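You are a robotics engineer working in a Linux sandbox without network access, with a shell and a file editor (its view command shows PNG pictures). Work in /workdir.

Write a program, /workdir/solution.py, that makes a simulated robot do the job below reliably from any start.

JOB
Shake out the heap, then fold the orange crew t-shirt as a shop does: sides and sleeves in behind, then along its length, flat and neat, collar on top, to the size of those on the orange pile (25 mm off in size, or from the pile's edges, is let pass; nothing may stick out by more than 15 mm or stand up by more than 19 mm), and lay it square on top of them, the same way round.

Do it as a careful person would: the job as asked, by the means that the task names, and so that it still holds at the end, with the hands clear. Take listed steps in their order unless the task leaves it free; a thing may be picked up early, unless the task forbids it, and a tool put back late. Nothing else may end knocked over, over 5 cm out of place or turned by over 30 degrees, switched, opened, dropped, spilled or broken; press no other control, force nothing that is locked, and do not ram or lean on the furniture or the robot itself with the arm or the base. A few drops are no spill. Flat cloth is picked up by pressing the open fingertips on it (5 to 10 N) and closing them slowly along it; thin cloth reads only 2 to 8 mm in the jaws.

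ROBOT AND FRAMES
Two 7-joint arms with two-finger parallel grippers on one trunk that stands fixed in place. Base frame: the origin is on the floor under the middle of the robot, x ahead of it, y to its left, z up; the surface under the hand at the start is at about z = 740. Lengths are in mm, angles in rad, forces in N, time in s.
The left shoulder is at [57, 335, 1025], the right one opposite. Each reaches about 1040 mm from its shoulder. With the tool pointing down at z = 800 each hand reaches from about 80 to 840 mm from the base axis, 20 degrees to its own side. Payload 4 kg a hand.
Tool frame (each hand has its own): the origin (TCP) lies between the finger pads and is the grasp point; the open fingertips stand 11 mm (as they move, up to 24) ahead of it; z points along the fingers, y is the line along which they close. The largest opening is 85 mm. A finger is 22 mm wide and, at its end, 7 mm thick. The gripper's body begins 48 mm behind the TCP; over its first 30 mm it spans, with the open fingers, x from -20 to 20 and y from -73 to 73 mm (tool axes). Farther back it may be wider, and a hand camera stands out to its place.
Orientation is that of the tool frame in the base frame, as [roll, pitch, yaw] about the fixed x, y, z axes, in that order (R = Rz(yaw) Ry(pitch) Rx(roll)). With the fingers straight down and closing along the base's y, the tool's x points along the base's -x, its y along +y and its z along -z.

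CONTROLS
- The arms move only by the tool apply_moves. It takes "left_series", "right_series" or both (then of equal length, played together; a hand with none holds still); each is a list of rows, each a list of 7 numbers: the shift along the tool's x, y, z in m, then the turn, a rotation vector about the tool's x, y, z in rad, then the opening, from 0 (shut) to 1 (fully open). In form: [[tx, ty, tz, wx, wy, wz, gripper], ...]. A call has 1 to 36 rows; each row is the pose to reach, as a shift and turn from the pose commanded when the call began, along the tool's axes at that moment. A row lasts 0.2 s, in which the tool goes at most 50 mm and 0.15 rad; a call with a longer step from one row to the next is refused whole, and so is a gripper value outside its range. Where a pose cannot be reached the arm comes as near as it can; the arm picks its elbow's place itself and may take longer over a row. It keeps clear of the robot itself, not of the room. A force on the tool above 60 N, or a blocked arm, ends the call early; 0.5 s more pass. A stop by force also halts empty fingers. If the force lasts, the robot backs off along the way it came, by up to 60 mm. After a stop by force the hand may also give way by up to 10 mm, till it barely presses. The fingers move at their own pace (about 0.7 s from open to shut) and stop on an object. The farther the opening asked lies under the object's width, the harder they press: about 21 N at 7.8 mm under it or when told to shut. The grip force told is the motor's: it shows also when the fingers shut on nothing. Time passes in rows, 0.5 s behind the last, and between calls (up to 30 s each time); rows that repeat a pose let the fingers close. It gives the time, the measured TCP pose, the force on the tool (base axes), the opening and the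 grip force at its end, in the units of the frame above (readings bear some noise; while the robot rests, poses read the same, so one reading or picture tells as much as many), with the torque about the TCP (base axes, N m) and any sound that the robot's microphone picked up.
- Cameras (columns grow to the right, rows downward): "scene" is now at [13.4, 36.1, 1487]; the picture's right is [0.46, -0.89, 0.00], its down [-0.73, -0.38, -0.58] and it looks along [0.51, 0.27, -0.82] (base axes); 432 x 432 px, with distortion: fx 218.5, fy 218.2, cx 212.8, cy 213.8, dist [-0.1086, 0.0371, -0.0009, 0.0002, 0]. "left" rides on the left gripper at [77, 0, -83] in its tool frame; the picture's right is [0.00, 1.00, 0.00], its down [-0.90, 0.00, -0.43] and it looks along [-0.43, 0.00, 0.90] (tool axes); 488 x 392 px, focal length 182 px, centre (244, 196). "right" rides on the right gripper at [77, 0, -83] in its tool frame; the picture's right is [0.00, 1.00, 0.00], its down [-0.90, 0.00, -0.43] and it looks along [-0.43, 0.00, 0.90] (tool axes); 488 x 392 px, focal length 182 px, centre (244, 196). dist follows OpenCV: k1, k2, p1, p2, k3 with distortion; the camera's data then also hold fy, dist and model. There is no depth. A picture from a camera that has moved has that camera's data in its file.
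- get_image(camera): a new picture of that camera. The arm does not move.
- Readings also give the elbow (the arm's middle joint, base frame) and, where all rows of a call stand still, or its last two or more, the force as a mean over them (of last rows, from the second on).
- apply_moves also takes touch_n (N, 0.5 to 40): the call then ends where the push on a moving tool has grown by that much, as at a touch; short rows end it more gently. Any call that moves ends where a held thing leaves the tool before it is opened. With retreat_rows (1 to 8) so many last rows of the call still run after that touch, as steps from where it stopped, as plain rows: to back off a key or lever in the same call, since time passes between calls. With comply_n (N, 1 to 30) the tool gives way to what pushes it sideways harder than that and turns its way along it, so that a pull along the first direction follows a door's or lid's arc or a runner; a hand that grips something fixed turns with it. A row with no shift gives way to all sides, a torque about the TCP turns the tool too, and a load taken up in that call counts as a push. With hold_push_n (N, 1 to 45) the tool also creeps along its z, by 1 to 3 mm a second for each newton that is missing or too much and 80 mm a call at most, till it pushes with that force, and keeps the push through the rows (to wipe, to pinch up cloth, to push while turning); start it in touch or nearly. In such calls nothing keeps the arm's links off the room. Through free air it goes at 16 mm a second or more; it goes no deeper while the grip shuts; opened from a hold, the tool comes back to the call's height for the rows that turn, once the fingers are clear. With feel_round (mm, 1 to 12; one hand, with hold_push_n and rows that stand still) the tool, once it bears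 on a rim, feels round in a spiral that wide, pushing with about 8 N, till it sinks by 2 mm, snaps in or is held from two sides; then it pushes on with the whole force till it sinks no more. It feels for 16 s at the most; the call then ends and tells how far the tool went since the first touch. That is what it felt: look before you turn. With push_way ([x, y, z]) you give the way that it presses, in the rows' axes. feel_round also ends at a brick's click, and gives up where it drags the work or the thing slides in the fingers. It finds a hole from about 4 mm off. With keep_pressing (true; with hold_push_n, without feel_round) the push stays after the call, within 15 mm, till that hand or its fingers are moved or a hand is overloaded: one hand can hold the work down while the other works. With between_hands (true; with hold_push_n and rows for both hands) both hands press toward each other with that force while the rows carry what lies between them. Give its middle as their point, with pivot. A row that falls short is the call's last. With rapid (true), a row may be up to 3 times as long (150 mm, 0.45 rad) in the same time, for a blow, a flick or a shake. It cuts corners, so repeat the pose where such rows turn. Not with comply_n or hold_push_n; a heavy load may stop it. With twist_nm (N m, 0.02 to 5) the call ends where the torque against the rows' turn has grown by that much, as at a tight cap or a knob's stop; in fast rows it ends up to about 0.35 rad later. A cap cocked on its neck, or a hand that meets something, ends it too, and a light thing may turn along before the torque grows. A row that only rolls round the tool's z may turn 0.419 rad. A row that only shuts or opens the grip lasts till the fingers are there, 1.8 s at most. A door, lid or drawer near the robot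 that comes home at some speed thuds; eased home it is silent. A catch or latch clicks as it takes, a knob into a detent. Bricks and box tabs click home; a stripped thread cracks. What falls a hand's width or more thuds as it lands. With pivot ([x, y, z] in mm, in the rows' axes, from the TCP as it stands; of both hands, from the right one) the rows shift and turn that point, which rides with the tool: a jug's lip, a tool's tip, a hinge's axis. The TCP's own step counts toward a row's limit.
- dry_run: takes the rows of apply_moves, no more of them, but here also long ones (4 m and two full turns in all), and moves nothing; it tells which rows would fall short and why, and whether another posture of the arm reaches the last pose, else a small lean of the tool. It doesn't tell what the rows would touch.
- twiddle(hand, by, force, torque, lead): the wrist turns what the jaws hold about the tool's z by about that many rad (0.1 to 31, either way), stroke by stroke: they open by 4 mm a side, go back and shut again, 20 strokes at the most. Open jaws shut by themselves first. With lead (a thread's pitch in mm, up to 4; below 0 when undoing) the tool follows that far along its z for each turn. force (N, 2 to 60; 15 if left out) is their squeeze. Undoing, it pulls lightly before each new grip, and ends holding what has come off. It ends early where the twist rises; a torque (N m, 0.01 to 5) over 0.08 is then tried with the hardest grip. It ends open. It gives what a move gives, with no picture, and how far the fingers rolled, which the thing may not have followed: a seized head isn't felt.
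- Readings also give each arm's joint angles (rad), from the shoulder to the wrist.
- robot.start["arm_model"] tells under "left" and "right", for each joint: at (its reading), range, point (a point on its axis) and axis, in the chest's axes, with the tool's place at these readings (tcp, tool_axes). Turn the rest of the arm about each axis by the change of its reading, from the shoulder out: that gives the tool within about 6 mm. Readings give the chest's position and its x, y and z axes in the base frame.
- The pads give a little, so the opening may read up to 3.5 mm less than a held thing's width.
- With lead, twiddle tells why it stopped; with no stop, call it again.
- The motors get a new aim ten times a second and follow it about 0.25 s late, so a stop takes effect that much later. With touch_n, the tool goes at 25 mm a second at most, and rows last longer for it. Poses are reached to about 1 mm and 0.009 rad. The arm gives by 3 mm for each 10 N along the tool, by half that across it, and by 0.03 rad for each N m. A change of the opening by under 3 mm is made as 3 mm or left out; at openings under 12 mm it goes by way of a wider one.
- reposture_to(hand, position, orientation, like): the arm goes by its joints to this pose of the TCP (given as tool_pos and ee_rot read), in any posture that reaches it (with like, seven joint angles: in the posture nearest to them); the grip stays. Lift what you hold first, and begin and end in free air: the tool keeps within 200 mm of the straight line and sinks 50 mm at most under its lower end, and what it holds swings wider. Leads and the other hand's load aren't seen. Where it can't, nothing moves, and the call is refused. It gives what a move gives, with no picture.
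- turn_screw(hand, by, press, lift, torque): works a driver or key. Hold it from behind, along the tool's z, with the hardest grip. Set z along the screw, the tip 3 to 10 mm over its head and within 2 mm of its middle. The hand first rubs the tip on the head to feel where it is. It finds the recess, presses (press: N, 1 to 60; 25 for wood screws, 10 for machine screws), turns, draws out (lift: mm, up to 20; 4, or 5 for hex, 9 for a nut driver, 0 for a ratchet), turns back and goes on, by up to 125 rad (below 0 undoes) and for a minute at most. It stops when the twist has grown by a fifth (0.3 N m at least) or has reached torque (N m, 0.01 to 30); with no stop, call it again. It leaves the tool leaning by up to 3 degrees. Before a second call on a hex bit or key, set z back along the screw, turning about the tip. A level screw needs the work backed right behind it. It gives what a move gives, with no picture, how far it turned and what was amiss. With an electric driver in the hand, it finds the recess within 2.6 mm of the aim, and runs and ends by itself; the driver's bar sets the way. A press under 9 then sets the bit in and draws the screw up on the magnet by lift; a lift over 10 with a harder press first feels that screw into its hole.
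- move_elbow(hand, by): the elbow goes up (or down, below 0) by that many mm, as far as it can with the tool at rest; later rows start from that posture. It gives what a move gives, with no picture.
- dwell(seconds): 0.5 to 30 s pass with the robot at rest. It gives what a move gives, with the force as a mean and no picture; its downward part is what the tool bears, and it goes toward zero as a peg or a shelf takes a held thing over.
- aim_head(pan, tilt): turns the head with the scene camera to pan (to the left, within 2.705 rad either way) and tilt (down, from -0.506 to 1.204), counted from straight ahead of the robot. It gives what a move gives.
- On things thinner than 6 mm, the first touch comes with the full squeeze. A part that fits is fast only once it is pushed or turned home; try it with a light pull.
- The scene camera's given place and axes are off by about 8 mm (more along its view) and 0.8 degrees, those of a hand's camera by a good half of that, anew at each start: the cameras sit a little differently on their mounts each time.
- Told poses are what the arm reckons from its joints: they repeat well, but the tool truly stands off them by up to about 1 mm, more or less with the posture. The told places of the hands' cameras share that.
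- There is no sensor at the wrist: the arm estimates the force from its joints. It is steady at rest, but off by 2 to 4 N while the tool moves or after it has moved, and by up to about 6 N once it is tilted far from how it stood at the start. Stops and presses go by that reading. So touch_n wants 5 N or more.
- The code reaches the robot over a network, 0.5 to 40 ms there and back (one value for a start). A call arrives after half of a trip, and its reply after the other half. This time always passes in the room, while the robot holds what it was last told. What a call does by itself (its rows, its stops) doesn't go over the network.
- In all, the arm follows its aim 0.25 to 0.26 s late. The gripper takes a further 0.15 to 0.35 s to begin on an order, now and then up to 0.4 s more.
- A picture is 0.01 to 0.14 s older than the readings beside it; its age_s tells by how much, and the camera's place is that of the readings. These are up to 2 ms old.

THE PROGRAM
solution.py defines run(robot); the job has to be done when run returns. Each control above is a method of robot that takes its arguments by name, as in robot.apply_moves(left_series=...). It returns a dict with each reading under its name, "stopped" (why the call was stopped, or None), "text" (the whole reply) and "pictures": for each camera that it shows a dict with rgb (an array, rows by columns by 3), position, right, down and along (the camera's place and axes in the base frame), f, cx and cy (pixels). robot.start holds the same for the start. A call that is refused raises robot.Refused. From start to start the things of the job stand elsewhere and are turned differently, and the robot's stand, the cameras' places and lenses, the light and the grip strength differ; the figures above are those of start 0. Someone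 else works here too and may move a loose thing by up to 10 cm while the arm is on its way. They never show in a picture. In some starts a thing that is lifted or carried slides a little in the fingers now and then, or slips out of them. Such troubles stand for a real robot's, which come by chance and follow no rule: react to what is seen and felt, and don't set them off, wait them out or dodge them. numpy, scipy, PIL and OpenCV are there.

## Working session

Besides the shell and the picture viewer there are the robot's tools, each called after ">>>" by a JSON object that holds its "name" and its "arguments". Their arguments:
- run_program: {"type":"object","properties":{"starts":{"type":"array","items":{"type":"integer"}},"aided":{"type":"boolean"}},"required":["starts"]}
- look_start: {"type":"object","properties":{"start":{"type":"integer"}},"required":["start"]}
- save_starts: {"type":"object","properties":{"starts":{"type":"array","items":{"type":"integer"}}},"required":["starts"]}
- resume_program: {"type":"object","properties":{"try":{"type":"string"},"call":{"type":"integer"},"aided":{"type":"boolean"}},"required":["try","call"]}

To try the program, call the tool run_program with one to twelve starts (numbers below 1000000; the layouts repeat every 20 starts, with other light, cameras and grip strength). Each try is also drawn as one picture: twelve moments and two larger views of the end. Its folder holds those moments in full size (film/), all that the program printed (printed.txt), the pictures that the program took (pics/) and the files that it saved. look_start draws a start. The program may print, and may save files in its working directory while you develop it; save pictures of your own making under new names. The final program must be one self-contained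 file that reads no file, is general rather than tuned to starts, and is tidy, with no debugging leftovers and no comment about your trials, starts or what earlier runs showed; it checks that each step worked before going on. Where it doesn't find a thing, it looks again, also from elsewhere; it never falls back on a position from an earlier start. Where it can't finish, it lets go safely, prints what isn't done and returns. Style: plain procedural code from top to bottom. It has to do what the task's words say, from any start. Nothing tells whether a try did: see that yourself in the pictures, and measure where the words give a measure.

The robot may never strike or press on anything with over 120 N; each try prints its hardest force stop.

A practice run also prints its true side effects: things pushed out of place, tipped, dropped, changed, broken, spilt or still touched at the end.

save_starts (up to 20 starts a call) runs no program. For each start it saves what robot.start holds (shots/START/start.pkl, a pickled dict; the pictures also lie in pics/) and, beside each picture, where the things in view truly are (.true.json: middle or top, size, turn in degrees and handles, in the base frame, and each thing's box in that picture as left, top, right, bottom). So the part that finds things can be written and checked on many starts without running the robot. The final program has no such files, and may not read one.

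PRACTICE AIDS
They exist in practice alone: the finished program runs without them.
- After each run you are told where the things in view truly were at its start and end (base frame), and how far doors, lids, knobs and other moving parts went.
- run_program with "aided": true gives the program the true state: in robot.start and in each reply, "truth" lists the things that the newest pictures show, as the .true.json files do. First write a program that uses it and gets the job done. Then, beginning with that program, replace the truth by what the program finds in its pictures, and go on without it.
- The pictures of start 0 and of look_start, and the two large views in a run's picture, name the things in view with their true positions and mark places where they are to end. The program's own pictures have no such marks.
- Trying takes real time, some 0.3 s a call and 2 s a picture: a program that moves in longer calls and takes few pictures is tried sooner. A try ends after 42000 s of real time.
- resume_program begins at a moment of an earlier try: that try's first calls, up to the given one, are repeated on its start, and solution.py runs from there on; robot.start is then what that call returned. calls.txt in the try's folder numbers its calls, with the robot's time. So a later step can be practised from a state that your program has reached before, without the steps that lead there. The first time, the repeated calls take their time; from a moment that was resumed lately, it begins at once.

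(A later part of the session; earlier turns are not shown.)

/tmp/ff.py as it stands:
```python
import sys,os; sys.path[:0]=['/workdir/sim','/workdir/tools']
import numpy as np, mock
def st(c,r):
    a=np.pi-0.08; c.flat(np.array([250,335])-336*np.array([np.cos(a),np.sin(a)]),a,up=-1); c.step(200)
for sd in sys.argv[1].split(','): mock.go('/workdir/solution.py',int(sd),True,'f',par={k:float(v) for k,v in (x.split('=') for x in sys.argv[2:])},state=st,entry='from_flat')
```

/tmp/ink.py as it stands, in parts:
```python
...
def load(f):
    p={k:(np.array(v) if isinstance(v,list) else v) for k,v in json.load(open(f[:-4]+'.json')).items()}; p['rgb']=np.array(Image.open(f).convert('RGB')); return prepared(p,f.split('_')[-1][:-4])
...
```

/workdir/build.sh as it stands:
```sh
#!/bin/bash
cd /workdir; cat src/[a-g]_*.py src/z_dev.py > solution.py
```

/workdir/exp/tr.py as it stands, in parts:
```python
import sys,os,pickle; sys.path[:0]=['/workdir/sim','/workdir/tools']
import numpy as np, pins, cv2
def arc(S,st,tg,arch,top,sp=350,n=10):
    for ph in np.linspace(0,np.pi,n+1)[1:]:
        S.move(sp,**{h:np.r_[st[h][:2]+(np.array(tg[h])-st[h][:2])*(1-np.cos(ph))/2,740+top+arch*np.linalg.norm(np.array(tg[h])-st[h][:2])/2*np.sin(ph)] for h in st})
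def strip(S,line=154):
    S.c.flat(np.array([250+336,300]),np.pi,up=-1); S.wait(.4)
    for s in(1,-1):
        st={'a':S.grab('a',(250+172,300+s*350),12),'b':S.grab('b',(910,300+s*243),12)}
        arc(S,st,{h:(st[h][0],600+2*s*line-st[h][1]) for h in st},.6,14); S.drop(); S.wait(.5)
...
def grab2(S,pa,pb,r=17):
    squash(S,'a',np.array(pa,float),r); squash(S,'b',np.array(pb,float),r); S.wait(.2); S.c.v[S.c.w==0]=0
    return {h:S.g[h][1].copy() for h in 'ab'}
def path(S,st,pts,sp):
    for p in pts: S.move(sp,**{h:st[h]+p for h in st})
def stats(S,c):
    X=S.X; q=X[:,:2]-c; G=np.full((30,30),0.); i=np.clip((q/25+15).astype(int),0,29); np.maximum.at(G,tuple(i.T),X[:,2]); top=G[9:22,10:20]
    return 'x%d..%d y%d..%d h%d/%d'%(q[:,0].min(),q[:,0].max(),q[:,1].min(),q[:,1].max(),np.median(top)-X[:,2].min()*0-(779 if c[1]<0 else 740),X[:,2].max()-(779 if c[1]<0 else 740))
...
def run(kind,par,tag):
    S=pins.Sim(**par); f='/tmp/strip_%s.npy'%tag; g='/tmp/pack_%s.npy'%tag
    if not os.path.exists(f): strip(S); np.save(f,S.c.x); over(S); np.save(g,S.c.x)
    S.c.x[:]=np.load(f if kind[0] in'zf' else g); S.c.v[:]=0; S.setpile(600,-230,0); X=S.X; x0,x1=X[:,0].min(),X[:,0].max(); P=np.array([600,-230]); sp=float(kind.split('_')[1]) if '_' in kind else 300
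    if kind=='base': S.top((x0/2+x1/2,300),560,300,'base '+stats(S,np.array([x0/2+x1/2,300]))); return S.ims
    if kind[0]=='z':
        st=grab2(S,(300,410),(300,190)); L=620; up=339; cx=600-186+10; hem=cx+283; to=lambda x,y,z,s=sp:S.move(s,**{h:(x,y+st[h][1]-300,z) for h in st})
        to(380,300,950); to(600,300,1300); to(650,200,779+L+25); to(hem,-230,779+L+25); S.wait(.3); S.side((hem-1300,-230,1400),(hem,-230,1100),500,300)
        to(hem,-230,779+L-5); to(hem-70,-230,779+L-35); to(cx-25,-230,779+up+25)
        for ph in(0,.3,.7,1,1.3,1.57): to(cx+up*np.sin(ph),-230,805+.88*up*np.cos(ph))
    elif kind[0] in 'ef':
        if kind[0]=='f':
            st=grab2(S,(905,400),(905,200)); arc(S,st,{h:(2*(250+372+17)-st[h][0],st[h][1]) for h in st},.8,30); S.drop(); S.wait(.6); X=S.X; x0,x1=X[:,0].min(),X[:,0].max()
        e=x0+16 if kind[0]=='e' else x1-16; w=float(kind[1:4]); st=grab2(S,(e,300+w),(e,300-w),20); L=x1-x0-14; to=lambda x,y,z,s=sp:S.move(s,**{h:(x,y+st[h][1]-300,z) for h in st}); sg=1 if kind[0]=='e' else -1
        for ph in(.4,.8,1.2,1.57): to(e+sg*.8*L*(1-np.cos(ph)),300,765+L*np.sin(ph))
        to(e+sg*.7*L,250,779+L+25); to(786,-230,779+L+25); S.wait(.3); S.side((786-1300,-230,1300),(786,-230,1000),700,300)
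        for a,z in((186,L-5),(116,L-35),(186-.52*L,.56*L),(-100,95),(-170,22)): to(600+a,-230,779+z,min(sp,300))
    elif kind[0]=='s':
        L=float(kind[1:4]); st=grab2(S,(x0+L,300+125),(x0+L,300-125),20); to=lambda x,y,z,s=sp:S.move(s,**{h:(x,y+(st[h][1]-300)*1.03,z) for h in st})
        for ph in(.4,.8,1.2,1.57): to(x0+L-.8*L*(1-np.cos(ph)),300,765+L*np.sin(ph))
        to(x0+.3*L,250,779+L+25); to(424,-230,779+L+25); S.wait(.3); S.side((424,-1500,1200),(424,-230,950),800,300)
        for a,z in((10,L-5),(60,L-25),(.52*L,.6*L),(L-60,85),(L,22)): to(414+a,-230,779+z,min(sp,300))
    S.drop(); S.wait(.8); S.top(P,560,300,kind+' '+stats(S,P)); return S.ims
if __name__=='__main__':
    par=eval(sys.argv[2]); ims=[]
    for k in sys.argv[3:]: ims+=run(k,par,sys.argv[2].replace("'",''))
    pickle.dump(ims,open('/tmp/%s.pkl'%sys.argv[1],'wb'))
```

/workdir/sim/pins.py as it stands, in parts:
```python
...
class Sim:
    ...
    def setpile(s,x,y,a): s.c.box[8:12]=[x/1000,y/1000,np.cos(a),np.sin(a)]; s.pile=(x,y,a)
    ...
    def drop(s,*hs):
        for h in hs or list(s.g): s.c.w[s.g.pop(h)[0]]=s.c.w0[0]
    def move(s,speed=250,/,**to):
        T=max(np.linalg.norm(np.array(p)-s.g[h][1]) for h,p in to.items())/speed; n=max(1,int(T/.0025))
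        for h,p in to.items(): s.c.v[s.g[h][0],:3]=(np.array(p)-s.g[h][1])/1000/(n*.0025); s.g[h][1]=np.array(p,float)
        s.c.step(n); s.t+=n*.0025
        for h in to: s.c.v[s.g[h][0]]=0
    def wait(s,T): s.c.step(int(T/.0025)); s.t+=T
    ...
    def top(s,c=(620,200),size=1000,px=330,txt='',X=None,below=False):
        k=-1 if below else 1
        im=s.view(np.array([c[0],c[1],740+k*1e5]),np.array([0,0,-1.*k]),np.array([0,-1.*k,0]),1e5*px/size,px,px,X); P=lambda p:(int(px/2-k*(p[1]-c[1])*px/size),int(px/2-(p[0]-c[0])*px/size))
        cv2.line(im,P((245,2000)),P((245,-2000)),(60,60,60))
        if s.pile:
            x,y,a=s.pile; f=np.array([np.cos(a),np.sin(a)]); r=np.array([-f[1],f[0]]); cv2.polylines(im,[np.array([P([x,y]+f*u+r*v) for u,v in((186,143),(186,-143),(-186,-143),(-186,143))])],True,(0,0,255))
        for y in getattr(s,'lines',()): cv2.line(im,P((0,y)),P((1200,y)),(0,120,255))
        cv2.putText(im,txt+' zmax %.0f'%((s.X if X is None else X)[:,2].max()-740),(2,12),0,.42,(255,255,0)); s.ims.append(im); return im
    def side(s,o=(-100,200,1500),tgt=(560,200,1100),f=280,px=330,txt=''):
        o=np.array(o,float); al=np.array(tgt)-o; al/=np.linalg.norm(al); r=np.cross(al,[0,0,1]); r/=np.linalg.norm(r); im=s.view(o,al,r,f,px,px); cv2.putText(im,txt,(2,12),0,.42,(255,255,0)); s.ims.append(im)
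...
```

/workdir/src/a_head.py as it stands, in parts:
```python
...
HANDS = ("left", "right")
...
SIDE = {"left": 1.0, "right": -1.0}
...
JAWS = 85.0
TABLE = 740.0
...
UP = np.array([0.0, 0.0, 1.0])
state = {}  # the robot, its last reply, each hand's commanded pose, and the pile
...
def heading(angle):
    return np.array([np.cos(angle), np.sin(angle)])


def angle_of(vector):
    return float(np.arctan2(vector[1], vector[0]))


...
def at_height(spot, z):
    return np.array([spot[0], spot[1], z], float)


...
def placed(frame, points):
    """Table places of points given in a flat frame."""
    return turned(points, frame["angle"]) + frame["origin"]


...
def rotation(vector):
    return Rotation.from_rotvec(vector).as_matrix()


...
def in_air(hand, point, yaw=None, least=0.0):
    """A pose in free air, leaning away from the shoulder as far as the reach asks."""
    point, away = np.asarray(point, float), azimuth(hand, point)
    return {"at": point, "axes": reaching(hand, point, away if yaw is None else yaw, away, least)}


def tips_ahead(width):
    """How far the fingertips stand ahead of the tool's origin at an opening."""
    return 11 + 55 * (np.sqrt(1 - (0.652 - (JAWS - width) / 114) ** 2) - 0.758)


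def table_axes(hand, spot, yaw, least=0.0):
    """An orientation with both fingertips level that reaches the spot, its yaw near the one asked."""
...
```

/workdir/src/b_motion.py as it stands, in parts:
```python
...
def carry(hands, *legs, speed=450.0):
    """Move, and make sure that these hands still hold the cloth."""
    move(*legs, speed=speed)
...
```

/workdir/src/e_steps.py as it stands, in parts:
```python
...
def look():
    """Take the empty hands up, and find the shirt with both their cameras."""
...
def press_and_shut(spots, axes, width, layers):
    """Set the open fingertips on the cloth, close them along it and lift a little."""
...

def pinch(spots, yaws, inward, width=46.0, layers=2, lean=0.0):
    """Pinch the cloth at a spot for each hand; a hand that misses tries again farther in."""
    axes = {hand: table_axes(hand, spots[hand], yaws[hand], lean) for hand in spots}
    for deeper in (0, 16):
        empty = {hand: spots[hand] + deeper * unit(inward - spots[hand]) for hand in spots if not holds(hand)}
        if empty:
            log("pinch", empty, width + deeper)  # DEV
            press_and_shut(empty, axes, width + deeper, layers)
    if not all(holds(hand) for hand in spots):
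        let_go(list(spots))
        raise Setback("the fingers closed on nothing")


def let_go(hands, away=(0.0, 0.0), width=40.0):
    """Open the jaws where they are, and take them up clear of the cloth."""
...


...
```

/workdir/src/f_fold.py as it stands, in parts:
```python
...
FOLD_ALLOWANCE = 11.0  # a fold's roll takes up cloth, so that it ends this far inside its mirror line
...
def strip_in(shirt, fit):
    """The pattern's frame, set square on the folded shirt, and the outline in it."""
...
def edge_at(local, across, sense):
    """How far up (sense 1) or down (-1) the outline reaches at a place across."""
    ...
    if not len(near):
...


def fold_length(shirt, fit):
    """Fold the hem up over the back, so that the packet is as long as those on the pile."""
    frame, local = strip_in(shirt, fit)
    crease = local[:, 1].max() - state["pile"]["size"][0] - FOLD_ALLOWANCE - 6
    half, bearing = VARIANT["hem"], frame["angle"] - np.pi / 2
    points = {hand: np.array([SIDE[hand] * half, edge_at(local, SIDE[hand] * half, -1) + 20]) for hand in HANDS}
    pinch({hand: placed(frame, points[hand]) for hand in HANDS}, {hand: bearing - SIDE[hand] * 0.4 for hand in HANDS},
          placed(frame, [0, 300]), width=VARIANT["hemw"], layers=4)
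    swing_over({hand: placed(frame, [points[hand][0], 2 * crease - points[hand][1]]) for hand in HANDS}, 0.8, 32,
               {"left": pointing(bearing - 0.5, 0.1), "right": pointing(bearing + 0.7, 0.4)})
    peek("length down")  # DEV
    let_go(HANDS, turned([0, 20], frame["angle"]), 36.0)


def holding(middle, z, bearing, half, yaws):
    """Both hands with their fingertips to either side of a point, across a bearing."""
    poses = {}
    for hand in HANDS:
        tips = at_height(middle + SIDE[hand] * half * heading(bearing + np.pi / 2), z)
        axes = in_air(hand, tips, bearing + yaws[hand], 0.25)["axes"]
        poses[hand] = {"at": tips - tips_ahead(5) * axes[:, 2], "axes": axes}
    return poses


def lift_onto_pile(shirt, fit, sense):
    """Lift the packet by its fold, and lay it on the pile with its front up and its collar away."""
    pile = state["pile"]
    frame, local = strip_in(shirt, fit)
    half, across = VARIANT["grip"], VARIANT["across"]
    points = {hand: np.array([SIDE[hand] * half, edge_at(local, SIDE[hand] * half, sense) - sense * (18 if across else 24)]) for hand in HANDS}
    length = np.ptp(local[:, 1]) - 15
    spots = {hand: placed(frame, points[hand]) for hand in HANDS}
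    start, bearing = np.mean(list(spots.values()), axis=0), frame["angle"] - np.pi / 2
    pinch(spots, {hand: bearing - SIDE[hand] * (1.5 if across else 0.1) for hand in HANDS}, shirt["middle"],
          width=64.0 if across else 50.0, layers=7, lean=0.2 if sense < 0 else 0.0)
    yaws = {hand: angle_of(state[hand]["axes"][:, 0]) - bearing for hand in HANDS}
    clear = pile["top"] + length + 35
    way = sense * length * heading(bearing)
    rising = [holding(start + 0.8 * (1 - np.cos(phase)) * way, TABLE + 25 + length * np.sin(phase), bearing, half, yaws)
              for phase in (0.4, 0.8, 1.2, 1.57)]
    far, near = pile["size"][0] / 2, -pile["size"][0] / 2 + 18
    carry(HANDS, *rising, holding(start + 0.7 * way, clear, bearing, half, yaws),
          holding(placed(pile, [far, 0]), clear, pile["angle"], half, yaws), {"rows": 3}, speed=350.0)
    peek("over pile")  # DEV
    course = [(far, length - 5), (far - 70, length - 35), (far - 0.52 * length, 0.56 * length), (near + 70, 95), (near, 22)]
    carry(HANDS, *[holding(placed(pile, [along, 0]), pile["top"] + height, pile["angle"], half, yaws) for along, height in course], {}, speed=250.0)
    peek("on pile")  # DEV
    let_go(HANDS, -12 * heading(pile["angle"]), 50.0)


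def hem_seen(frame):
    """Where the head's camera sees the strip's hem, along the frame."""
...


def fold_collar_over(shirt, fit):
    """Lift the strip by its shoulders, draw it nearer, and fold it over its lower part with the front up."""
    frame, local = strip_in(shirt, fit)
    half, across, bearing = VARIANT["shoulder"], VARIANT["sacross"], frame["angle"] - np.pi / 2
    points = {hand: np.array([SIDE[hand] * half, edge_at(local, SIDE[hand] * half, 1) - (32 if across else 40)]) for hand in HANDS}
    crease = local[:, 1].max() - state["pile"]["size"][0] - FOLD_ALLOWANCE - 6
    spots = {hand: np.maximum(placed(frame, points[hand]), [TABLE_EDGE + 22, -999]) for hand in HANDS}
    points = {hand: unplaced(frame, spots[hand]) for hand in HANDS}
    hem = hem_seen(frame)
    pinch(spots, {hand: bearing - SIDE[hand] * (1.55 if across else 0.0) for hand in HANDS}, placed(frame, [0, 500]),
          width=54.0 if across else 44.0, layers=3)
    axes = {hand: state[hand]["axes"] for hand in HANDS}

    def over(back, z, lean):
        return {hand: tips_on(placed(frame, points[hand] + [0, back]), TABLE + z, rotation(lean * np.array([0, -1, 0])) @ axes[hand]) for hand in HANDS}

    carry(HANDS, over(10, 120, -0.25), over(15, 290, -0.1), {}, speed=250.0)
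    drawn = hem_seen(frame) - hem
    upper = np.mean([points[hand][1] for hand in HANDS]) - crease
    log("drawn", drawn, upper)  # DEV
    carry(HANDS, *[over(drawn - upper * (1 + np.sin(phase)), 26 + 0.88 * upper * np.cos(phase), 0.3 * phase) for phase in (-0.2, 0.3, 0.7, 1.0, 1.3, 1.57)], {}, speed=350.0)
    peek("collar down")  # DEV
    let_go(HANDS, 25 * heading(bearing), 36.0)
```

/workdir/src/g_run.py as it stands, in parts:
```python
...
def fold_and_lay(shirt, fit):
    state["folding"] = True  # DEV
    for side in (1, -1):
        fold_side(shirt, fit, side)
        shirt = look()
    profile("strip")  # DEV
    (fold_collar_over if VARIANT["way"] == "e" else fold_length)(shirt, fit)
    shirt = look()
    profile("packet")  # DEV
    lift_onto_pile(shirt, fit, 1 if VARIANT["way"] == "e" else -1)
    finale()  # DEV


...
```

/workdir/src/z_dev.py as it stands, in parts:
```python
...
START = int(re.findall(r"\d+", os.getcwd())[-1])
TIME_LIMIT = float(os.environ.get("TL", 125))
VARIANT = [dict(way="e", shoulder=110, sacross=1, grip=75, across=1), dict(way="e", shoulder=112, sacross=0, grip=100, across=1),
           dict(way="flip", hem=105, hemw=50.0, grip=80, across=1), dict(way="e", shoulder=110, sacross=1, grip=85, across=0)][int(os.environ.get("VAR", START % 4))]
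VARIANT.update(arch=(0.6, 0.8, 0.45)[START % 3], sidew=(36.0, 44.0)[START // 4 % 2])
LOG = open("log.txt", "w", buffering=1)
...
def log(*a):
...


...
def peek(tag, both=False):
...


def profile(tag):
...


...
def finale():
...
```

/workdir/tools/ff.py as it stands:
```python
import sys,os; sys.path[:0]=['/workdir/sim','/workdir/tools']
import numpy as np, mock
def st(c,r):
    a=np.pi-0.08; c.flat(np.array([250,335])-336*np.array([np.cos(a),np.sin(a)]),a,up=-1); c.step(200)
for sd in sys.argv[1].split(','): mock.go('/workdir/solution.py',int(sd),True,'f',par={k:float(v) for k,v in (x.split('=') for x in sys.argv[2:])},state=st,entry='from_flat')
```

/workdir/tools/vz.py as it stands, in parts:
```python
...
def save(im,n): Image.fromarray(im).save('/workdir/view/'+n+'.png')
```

View /workdir/view/sd.png

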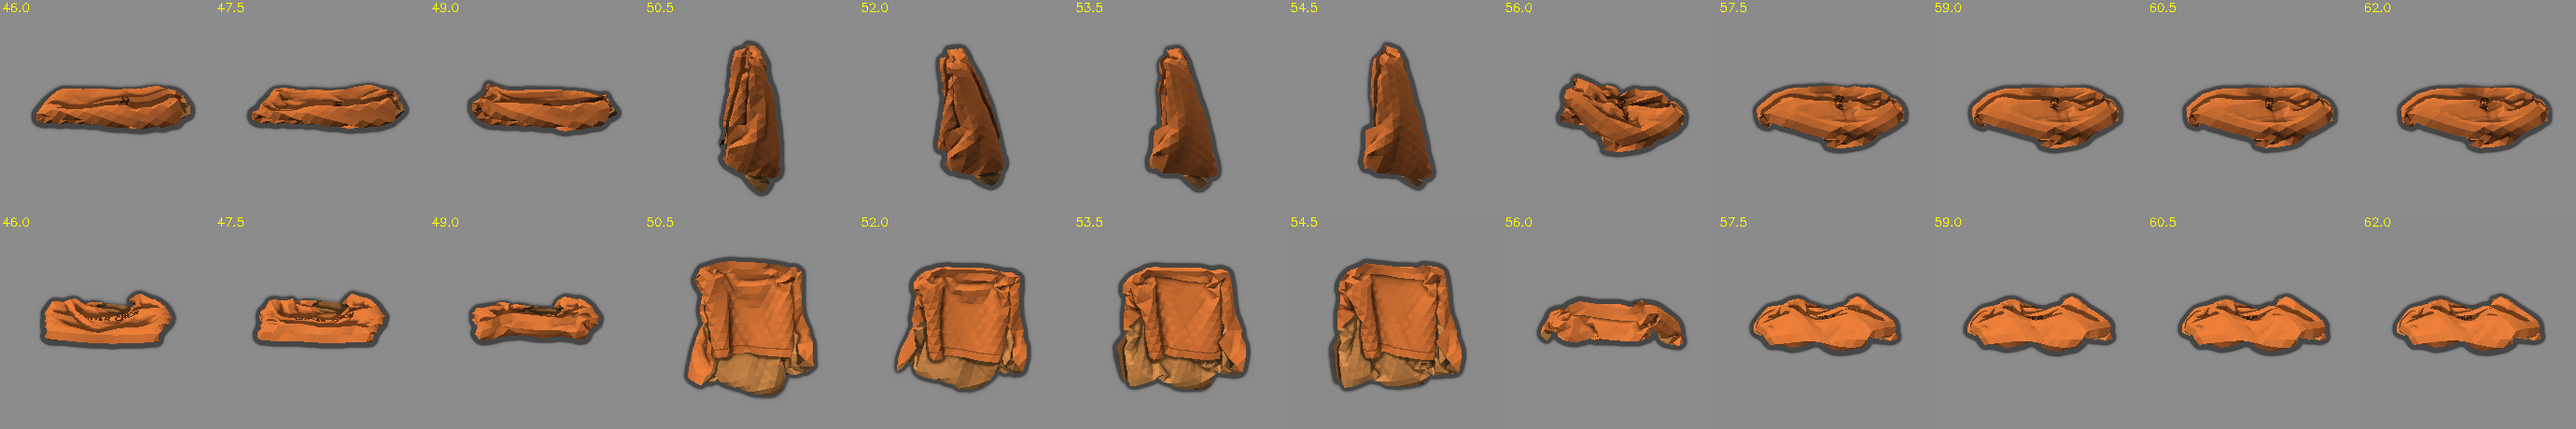

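View /workdir/view/tp.png

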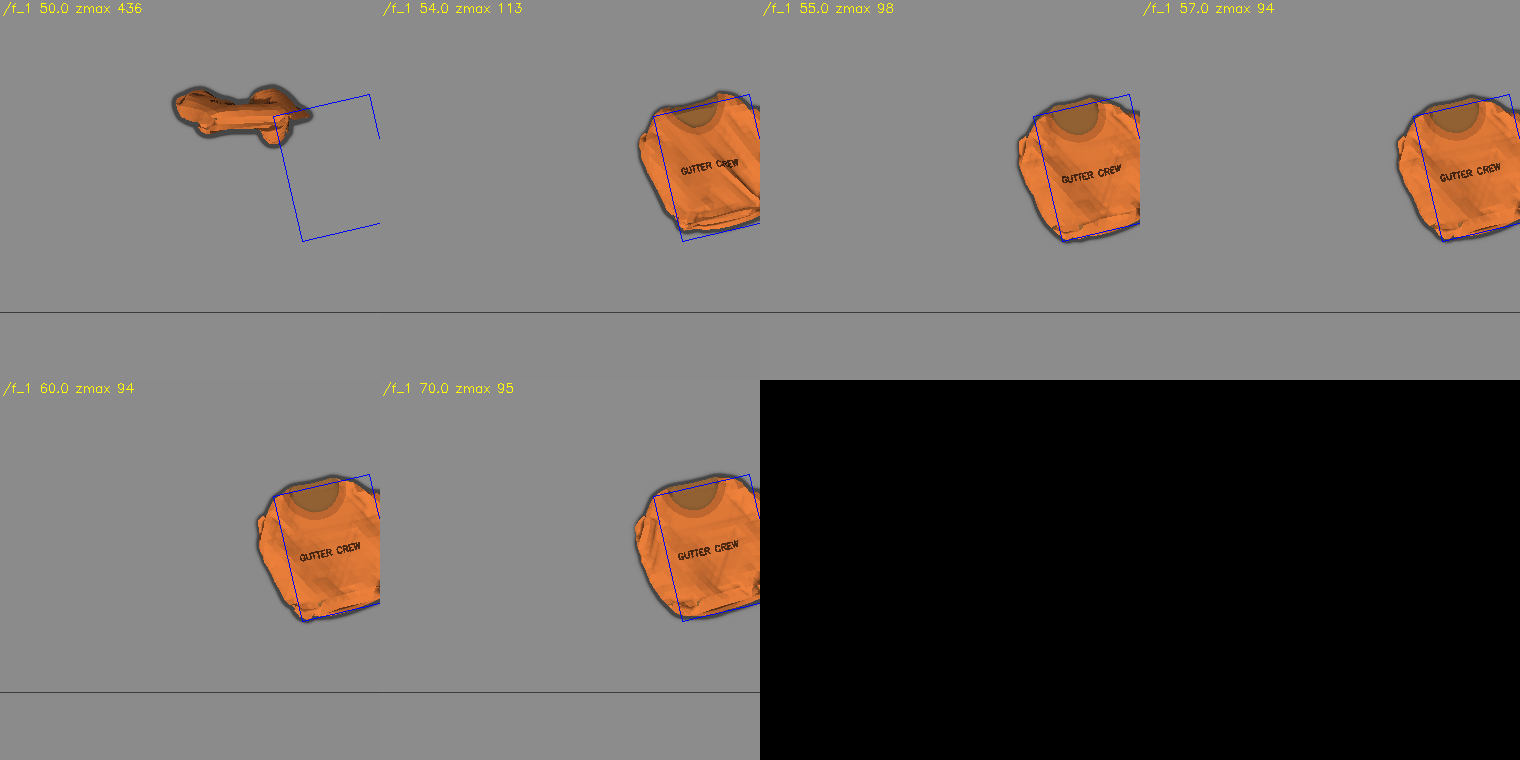

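```bash
cd /workdir; cat sim/pins.py; cat > exp/tr2.py <<'EOF'
import sys,os,pickle; sys.path[:0]=['/workdir/sim','/workdir/tools','/workdir/exp']
import numpy as np, pins, cv2
from tr import *
def box(S,h,p,hx,hy):
    X=S.X; d=X[:,:2]-p; i=np.where((np.abs(d[:,0])<hx)&(np.abs(d[:,1])<hy))[0]; S.c.w[i]=0; T=X[i].copy(); z0=T[:,2].min(); T[:,2]=z0+(T[:,2]-z0)*min(1,16/(np.ptp(T[:,2])+1)); S.c.v[i,:3]=(T-X[i])/1000/.2; S.g[h]=[i,T.mean(0)]
def run(kind,par,tag):
    k,size,w,xo,hx,sp=kind.split('_'); size,w,xo,hx,sp=map(float,(size,w,xo,hx,sp))
    S=pins.Sim(**par); f='/tmp/strip_%s.npy'%tag; g='/tmp/hp%d_%s.npy'%(size,tag)
    if not os.path.exists(f): strip(S); np.save(f,S.c.x)
    if not os.path.exists(g):
        S.c.x[:]=np.load(f); S.c.v[:]=0
        st=grab2(S,(905,400),(905,200)); arc(S,st,{h:(2*(250+size)-st[h][0]+10,st[h][1]) for h in st},.8,30); S.drop(); S.wait(.6); np.save(g,S.c.x)
    S.c.x[:]=np.load(g); S.c.v[:]=0; S.setpile(600,-230,0); X=S.X; x0,x1=X[:,0].min(),X[:,0].max(); P=np.array([600,-230])
    S.top((x0/2+x1/2,300),560,300,'base '+stats(S,np.array([x0/2+x1/2,300])))
    e=x0+xo; box(S,'a',np.array([e,300+w]),hx,16); box(S,'b',np.array([e,300-w]),hx,16); S.wait(.2); S.c.v[S.c.w==0]=0; st={h:S.g[h][1].copy() for h in 'ab'}
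    L=x1-e; to=lambda x,y,z,s=sp:S.move(s,**{h:(x,y+st[h][1]-300,z) for h in st})
    for ph in(.4,.8,1.2,1.57): to(e+.8*L*(1-np.cos(ph)),300,765+L*np.sin(ph))
    to(e+.7*L,250,779+L+45); near=600-(x1-x0)/2; to(near+10,-230,779+L+45); S.wait(.3); S.side((near+1300,-230,1300),(near,-230,1000),700,300); S.side((near,-1500,1200),(near,-230,950),800,300)
    for a,z in((10,L-5),(50,L-25),(.52*L,.66*L),(L-60,105),(L,26)): to(near+a,-230,779+z,min(sp,300))
    S.drop(); S.wait(.8); S.top(P,560,300,kind+' '+stats(S,P)); return S.ims
if __name__=='__main__':
    par=eval(sys.argv[2]); ims=[]
    for k in sys.argv[3:]: ims+=run(k,par,sys.argv[2].replace("'",''))
    pickle.dump(ims,open('/tmp/%s.pkl'%sys.argv[1],'wb'))
EOF
cat > /tmp/mk.py <<'EOF'
import pickle,sys,numpy as np,cv2
cols=int(sys.argv[1]); ims=sum([pickle.load(open('/tmp/%s.pkl'%n,'rb')) for n in sys.argv[2:]],[])
while len(ims)%cols: ims.append(ims[0]*0)
cv2.imwrite('/workdir/view/tr.png',np.vstack([np.hstack(ims[i:i+cols]) for i in range(0,len(ims),cols)])[...,::-1])
EOF
export OMP_NUM_THREADS=1; ls /tmp/strip_*; time (python3 exp/tr2.py A "{}" h_358_110_55_28_350 h_358_125_75_18_350 & python3 exp/tr2.py B "{}" h_350_90_45_25_350 h_366_125_90_18_350; wait); python3 /tmp/mk.py 4 A B
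```

```text
import sys,os,time; sys.path[:0]=['/workdir/sim','/workdir/tools']
import numpy as np, cv2, cloth, mock
from cloth import K,v4
from PIL import Image
class Sim:
    def __init__(s,**par):
        s.c=c=cloth.Cloth(par={**cloth.PAR,**par}); s.tex=mock.texture(c.geo); s.g={}; s.ims=[]; s.t=0; s.pile=None
    @property
    def X(s): return s.c.x[:s.c.nc,:3]*1000
    def setpile(s,x,y,a): s.c.box[8:12]=[x/1000,y/1000,np.cos(a),np.sin(a)]; s.pile=(x,y,a)
    def node(s,u,v): return int(np.argmin(np.linalg.norm(s.c.uv[:,:2]-[u,v],axis=1)))
    def at(s,u,v): return s.X[s.node(u,v)]
    def grab(s,h,p,r=16,mat=False):
        X=s.X; d=np.linalg.norm((s.c.uv[:,:2] if mat else X[:,:2])-np.array(p[:2]),axis=1); i=np.where(d<max(r,d.min()+5))[0]
        s.g[h]=[i,X[i].mean(0)]; s.c.w[i]=0; return X[i].mean(0)
    def drop(s,*hs):
        for h in hs or list(s.g): s.c.w[s.g.pop(h)[0]]=s.c.w0[0]
    def move(s,speed=250,/,**to):
        T=max(np.linalg.norm(np.array(p)-s.g[h][1]) for h,p in to.items())/speed; n=max(1,int(T/.0025))
        for h,p in to.items(): s.c.v[s.g[h][0],:3]=(np.array(p)-s.g[h][1])/1000/(n*.0025); s.g[h][1]=np.array(p,float)
        s.c.step(n); s.t+=n*.0025
        for h in to: s.c.v[s.g[h][0]]=0
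    def wait(s,T): s.c.step(int(T/.0025)); s.t+=T
    def view(s,o,al,r,f,W,H,X=None,height=False):
        c=s.c; X=s.X if X is None else X; dn=np.cross(al,r); z=(X-o)@al; uv=np.c_[W/2+f*((X-o)@r)/z,H/2+f*((X-o)@dn)/z,z]
        N=np.cross(X[c.tr[:,1]]-X[c.tr[:,0]],X[c.tr[:,2]]-X[c.tr[:,0]]); N/=np.linalg.norm(N,axis=1)[:,None]+1e-9; sg=np.sign(((o-X[c.tr[:,0]])*N).sum(1)); lit=(N*sg[:,None])@(np.array([-.45,.35,.82]))
        zb=np.full(W*H,1e9); ob=np.zeros((W*H,4)); ib=np.full(W*H,-1,np.int32)
        K.raster(v4(uv),v4(np.concatenate([c.uv[c.tr][:,:,:2],np.repeat((.6+.4*lit)[:,None,None],3,1),np.repeat(((c.side+0.)+(sg<0)*2)[:,None,None],3,1)],2).reshape(-1,4)),c.tr,len(c.tr),W,H,zb,ob,ib,0)
        m=ib>=0; q=ob[m]; sd=np.round(q[:,3]).astype(int); tx=np.where(sd<2,s.tex[sd%2,np.clip(800-q[:,1],0,799).astype(int),np.clip(q[:,0]+500,0,999).astype(int)],.7)
        img=np.full((W*H,3),140.); img[m]=(q[:,2]*tx)[:,None]*np.where((sd==0)[:,None],[240,130,60],[225,150,80]); zz=np.where(m,zb,zb[m].max()+3).reshape(H,W).astype(np.float32)
        ao=np.clip(1-np.maximum(zz-cv2.GaussianBlur(zz,(0,0),2.5),0)/12,.5,1)
        return np.clip(img.reshape(H,W,3)*ao[...,None],0,255).astype(np.uint8)
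    def top(s,c=(620,200),size=1000,px=330,txt='',X=None,below=False):
        k=-1 if below else 1
        im=s.view(np.array([c[0],c[1],740+k*1e5]),np.array([0,0,-1.*k]),np.array([0,-1.*k,0]),1e5*px/size,px,px,X); P=lambda p:(int(px/2-k*(p[1]-c[1])*px/size),int(px/2-(p[0]-c[0])*px/size))
        cv2.line(im,P((245,2000)),P((245,-2000)),(60,60,60))
        if s.pile:
            x,y,a=s.pile; f=np.array([np.cos(a),np.sin(a)]); r=np.array([-f[1],f[0]]); cv2.polylines(im,[np.array([P([x,y]+f*u+r*v) for u,v in((186,143),(186,-143),(-186,-143),(-186,143))])],True,(0,0,255))
        for y in getattr(s,'lines',()): cv2.line(im,P((0,y)),P((1200,y)),(0,120,255))
        cv2.putText(im,txt+' zmax %.0f'%((s.X if X is None else X)[:,2].max()-740),(2,12),0,.42,(255,255,0)); s.ims.append(im); return im
    def side(s,o=(-100,200,1500),tgt=(560,200,1100),f=280,px=330,txt=''):
        o=np.array(o,float); al=np.array(tgt)-o; al/=np.linalg.norm(al); r=np.cross(al,[0,0,1]); r/=np.linalg.norm(r); im=s.view(o,al,r,f,px,px); cv2.putText(im,txt,(2,12),0,.42,(255,255,0)); s.ims.append(im)
def sheet(ims,cols,name):
    ims=list(ims)
    while len(ims)%cols: ims.append(ims[0]*0)
    Image.fromarray(np.vstack([np.hstack(ims[i:i+cols]) for i in range(0,len(ims),cols)])).save(f'/workdir/view/{name}.png')
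/tmp/strip_{}.npy
real	0m31.177s
user	0m56.528s
sys	0m0.152s
```

View /workdir/view/tr.png

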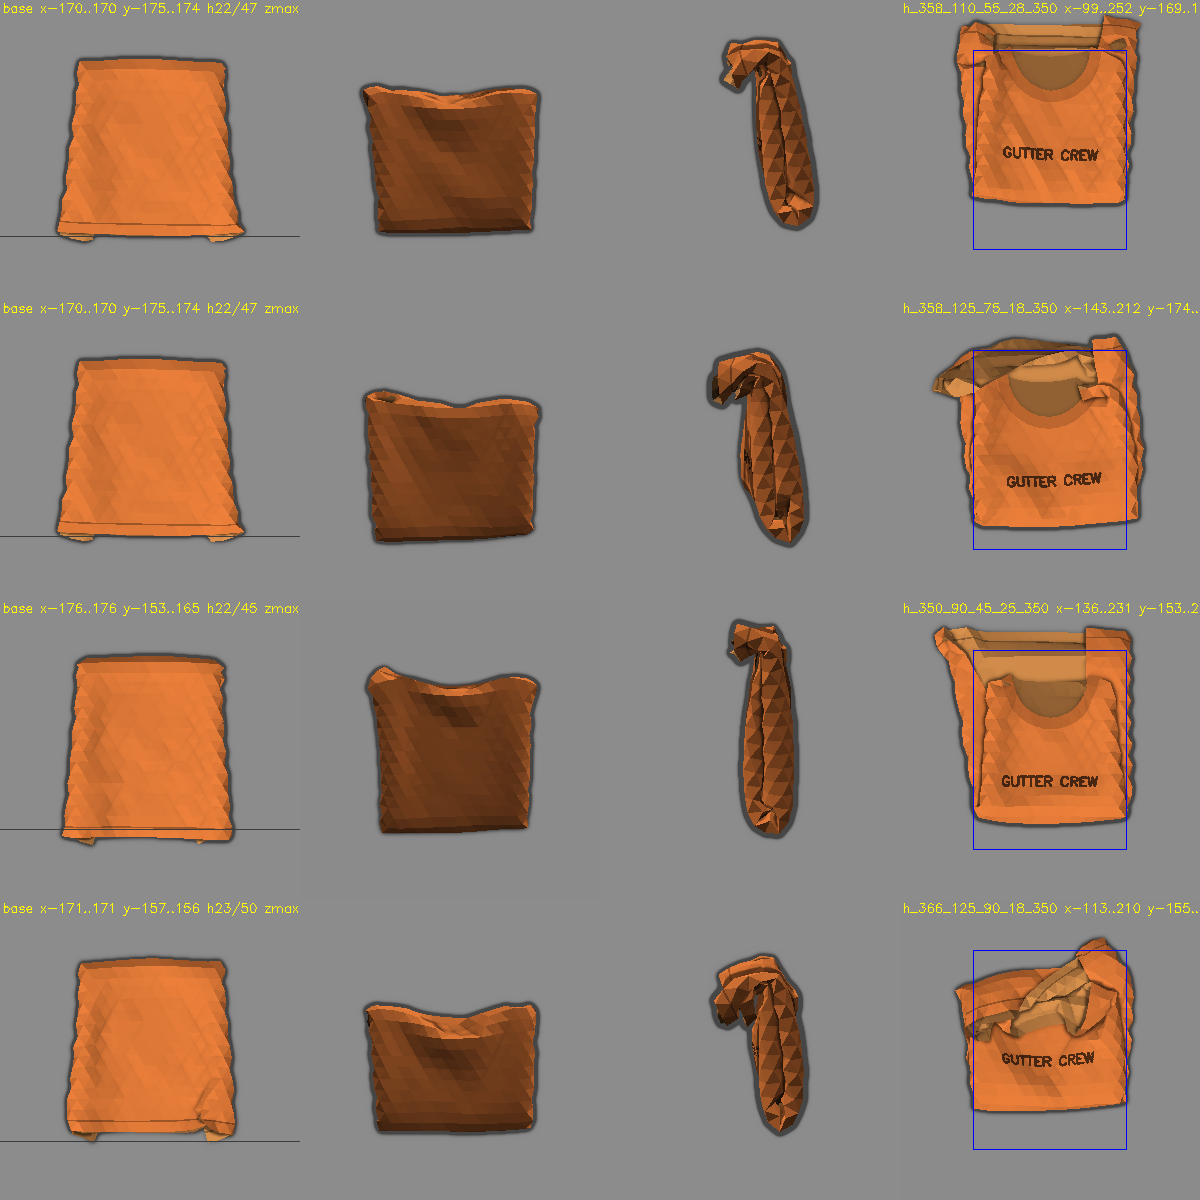

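```bash
cd /workdir; python3 - <<'EOF'
e=open('src/e_steps.py').read()
e=e.replace('''def pinch(spots, yaws, inward, width=46.0, layers=2, lean=0.0):
    """Pinch the cloth at a spot for each hand; a hand that misses tries again farther in."""
    axes = {hand: table_axes(hand, spots[hand], yaws[hand], lean) for hand in spots}
''','''def pinch(spots, yaws, inward, width=46.0, layers=2, lean=0.0, tilt=0.0):
    """Pinch the cloth at a spot for each hand; a hand that misses tries again farther in.

    With a tilt, the outer finger stands lower than the inner one.
    """
    axes = {hand: table_axes(hand, spots[hand], yaws[hand], lean) for hand in spots}
    for hand in spots:
        closing = axes[hand][:, 1] * np.sign(axes[hand][:2, 1] @ (inward - spots[hand]))
        axes[hand] = rotation(tilt * np.cross(closing, UP)) @ axes[hand]
''').replace("press_and_shut(empty, axes, width + deeper, layers)","press_and_shut(empty, axes, min(width + deeper, JAWS), layers)")
open('src/e_steps.py','w').write(e)
f=open('src/f_fold.py').read()
old=f[f.index('def holding('):f.index('def lift_onto_pile')]
new='''def holding(middle, z, bearing, half, yaws, least=0.0):
    """Both hands with their fingertips to either side of a point, across a bearing."""
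    poses = {}
    for hand in HANDS:
        tips = at_height(middle + SIDE[hand] * half * heading(bearing + np.pi / 2), z)
        axes = in_air(hand, tips, bearing + yaws[hand], least)["axes"]
        poses[hand] = {"at": tips - tips_ahead(5) * axes[:, 2], "axes": axes}
    return poses


'''
f=f.replace(old,new)
f=f.replace('''width=64.0 if across else 50.0, layers=7, lean=0.2 if sense < 0 else 0.0)''','''width=64.0 if across else 50.0, layers=6, lean=0.2 if sense < 0 else 0.0, tilt=0.1 * across)''')
old=f[f.index('    axes = {hand: state[hand]["axes"] for hand in HANDS}\n\n    def over'):f.index('    peek("collar down")')]
new='''    yaws = {hand: angle_of(state[hand]["axes"][:, 0]) - bearing for hand in HANDS}
    start = np.mean(list(spots.values()), axis=0)

    def over(back, z):
        return holding(start - back * heading(bearing), TABLE + z, bearing, half, yaws)

    carry(HANDS, over(10, 120), over(15, 290), {}, speed=250.0)
    drawn = hem_seen(frame) - hem
    upper = np.mean([points[hand][1] for hand in HANDS]) - crease
    log("drawn", drawn, upper)  # DEV
    carry(HANDS, *[over(drawn - upper * (1 + np.sin(phase)), 30 + 0.88 * upper * np.cos(phase)) for phase in (-0.2, 0.3, 0.7, 1.0, 1.3, 1.57)], {}, speed=350.0)
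'''
f=f.replace(old,new)
f=f.replace('''crease = local[:, 1].max() - state["pile"]["size"][0] - FOLD_ALLOWANCE - 6
    half, bearing = VARIANT["hem"]''','''crease = local[:, 1].max() - state["pile"]["size"][0] - FOLD_ALLOWANCE - 6 + VARIANT.get("short", 0)
    half, bearing = VARIANT["hem"]''')
f+='''

def carry_by_shoulders(shirt, fit):
    """Lift the shirt by its shoulders, and lay it on the pile with its front up and its collar away."""
    pile = state["pile"]
    frame, local = strip_in(shirt, fit)
    half, width, bearing = VARIANT["grip"], VARIANT["width"], frame["angle"] - np.pi / 2
    points = {hand: np.array([SIDE[hand] * half, edge_at(local, SIDE[hand] * half, 1) - width / 2 + 4]) for hand in HANDS}
    spots = {hand: placed(frame, points[hand]) for hand in HANDS}
    start = np.mean(list(spots.values()), axis=0)
    length = np.mean([points[hand][1] for hand in HANDS]) - local[:, 1].min()
    pinch(spots, {hand: bearing - SIDE[hand] * 1.55 for hand in HANDS}, shirt["middle"], width=width,
          layers=5 if length < 450 else 3.5, tilt=0.13 if length < 450 else 0.07)
    yaws = {hand: angle_of(state[hand]["axes"][:, 0]) - bearing for hand in HANDS}
    way, clear = min(length, 380) * heading(bearing), pile["top"] + length + 30
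    rising = [holding(start + 0.8 * (1 - np.cos(phase)) * way, TABLE + 25 + length * np.sin(phase), bearing, half, yaws)
              for phase in (0.4, 0.8, 1.2, 1.57)]
    near = -pile["size"][0] / 2
    upper = pile["size"][0] - width / 2 - 14
    if length < 450:
        near += (pile["size"][0] - np.ptp(local[:, 1])) / 2
        course = [(near - 10, length + 30), (near - 10, length - 15), (near + 20, length - 40), (near + 0.5 * length, 0.7 * length), (near + length - 60, 110), (near + length, 26)]
    else:
        hem = near + length - upper - 20
        course = [(hem, length + 30), (hem, length - 15), (hem - 70, length - 45), (near - 15, upper + 25)]
        course += [(near + upper * np.sin(phase), 26 + 0.88 * upper * np.cos(phase)) for phase in (0.0, 0.3, 0.7, 1.0, 1.3, 1.57)]
    legs = [holding(placed(pile, [along, 0]), pile["top"] + height, pile["angle"], half, yaws) for along, height in course]
    carry(HANDS, *rising, holding(start + 0.7 * way, clear, bearing, half, yaws), legs[0], {"rows": 3}, speed=350.0)
    peek("over pile")  # DEV
    carry(HANDS, *legs[1:], {}, speed=250.0)
    peek("on pile")  # DEV
    let_go(HANDS, 25 * heading(pile["angle"]), 44.0)
'''
open('src/f_fold.py','w').write(f)
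g=open('src/g_run.py').read()
old=g[g.index('    (fold_collar_over if'):g.index('    finale()')]
new='''    if VARIANT["way"] != "z":
        (fold_collar_over if VARIANT["way"] == "e" else fold_length)(shirt, fit)
        shirt = look()
        profile("packet")  # DEV
    if VARIANT["way"] in "hz":
        carry_by_shoulders(shirt, fit)
    else:
        lift_onto_pile(shirt, fit, 1 if VARIANT["way"] == "e" else -1)
'''
g=g.replace(old,new)
open('src/g_run.py','w').write(g)
z=open('src/z_dev.py').read()
old=z[z.index('VARIANT = ['):z.index('VARIANT.update')]
new='''VARIANT = [dict(way="e", shoulder=110, sacross=1, grip=80, across=1), dict(way="h", hem=105, hemw=50.0, short=18, grip=118, width=85.0),
           dict(way="f", hem=105, hemw=50.0, grip=80, across=1), dict(way="z", grip=100, width=70.0)][int(os.environ.get("VAR", START % 4))]
'''
z=z.replace(old,new)
open('src/z_dev.py','w').write(z)
EOF
./build.sh; export OMP_NUM_THREADS=1; (python3 tools/ff.py 0,2 > /tmp/a.log 2>&1 &  python3 tools/ff.py 1,3 > /tmp/b.log 2>&1; wait); cat /tmp/a.log /tmp/b.log; for i in 0 1 2 3; do ./lg.sh local/f_$i | tail -14; done
```

```text
22.5 side down
28.3 repose left [-0.23,-0.20,0.02,1.28,-0.09,1.71,0.23] [357,380,1295]
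28.3 strip
28.3 strip [[-139,-126],[126,133]] -12 662
28.3 pinch {left=[318,444] right=[295,226]} 54
34.0 drawn 233 343
37.1 collar down
40.3 packet
40.3 strip [[-108,-206],[131,166]] 42 433
40.3 pinch {left=[522,378] right=[513,217]} 64
48.5 over pile
51.8 on pile
57.3 pat
END t=68 active=46 real=87 maxF=31 {'arms': (31, 53.2), 'mast': (93, 8.0), 'table': (31, 8.6), 'wall': (122, 8.6), 'self': (109, 21.0)}
16.2 pinch {left=[402,-8.00] right=[876,61]} 36
22.5 side down
28.3 repose left [-0.23,-0.20,0.02,1.28,-0.09,1.71,0.23] [357,380,1295]
28.3 strip
28.3 strip [[-147,-117],[133,140]] -5.61 662
28.3 pinch {left=[909,382] right=[887,173]} 50
36.8 length down
39.7 packet
39.7 strip [[-141,-176],[141,179]] 340 685
39.7 pinch {left=[293,449] right=[269,215]} 85
48.5 over pile
51.4 on pile
56.9 pat
END t=68 active=48 real=95 maxF=30 {'arms': (56, 11.0), 'mast': (-20, 37.8), 'table': (31, 8.6), 'wall': (128, 8.8), 'self': (82, 43.4)}
17.1 pinch {left=[405,-2.00] right=[879,58]} 36
23.3 side down
29.2 repose left [-0.23,-0.20,0.02,1.28,-0.09,1.71,0.23] [357,380,1295]
29.2 strip
29.2 strip [[-135,-143],[132,138]] -8 660
29.2 pinch {left=[921,387] right=[902,178]} 50
37.5 length down
40.4 packet
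40.4 strip [[-138,-154],[147,180]] 296 660
40.4 pinch {left=[613,394] right=[600,234]} 64
49.4 over pile
52.7 on pile
58.4 pat
END t=70 active=47 real=93 maxF=22 {'arms': (60, 8.8), 'mast': (-8, 38.6), 'table': (31, 9.6), 'wall': (118, 31.2), 'self': (99, 21.8)}
7.3 side 1 {right=[286,524] left=[223,34]}
7.3 pinch {left=[891,502] right=[408,604]} 36
13.7 side down
16.9 side -1 {left=[-325,493] right=[-223,35]}
16.9 pinch {left=[390,-8.00] right=[855,58]} 36
23.1 side down
28.9 repose left [-0.23,-0.20,0.02,1.28,-0.09,1.71,0.23] [357,380,1295]
28.9 strip
28.9 strip [[-143,-109],[129,135]] -5.73 661
28.9 pinch {left=[296,438] right=[276,239]} 70
38.7 over pile
43.8 on pile
49.3 pat
END t=60 active=35 real=65 maxF=24 {'arms': (63, 8.8), 'mast': (89, 8.8), 'table': (31, 9.6), 'wall': (148, 9.4), 'self': (87, 31.2)}
```

```bash
cd /workdir; cat > tools/ends.py <<'EOF'
import sys,pickle,re; sys.path[:0]=['/workdir/sim','/workdir/tools']
import numpy as np, pins
print(open('/workdir/tools/tops.py').read())
EOF
python3 tools/ends.py
```

```text
"""tops.py NAME DIR t1 t2 ... : mock top views at times (or n=K evenly from t0)"""
import sys,pickle,re; sys.path[:0]=['/workdir/sim','/workdir/tools']
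import numpy as np, pins, os
S=pins.Sim(**eval(os.environ.get('PAR','{}'))); d=None
for a in sys.argv[2:]:
    if '/' in a:
        d=a; F=pickle.load(open(d+'/frames.pkl','rb')); v=list(map(float,re.search(r'origin=\[(.*?),(.*?)\] angle=(\S+)',open(d+'/log.txt').read()).groups())); S.pile=v; continue
    for t in (np.linspace(*map(float,a.split(':')[:2]),int(a.split(':')[2])) if ':' in a else [float(a)]):
        f=min(F,key=lambda f:abs(f[0]-t)); S.top(c=(600,170),size=1100,px=380,txt='%s %.1f'%(d[-4:],f[0]),X=f[1].astype(float))
pins.sheet(S.ims,4,sys.argv[1])
```

```bash
cd /workdir; rm tools/ends.py; sed -i 's/S.top(c=(600,170),size=1100,px=380/S.top(c=(600,float(os.environ.get("CY",170))),size=1100,px=380/' tools/tops.py; CY=50 python3 tools/tops.py tp local/f_0 28 40 48 56 local/f_1 28 39.5 48 56 local/f_2 28 40 49 57 local/f_3 28 38 41.5 48
```

```text
(no output)
```

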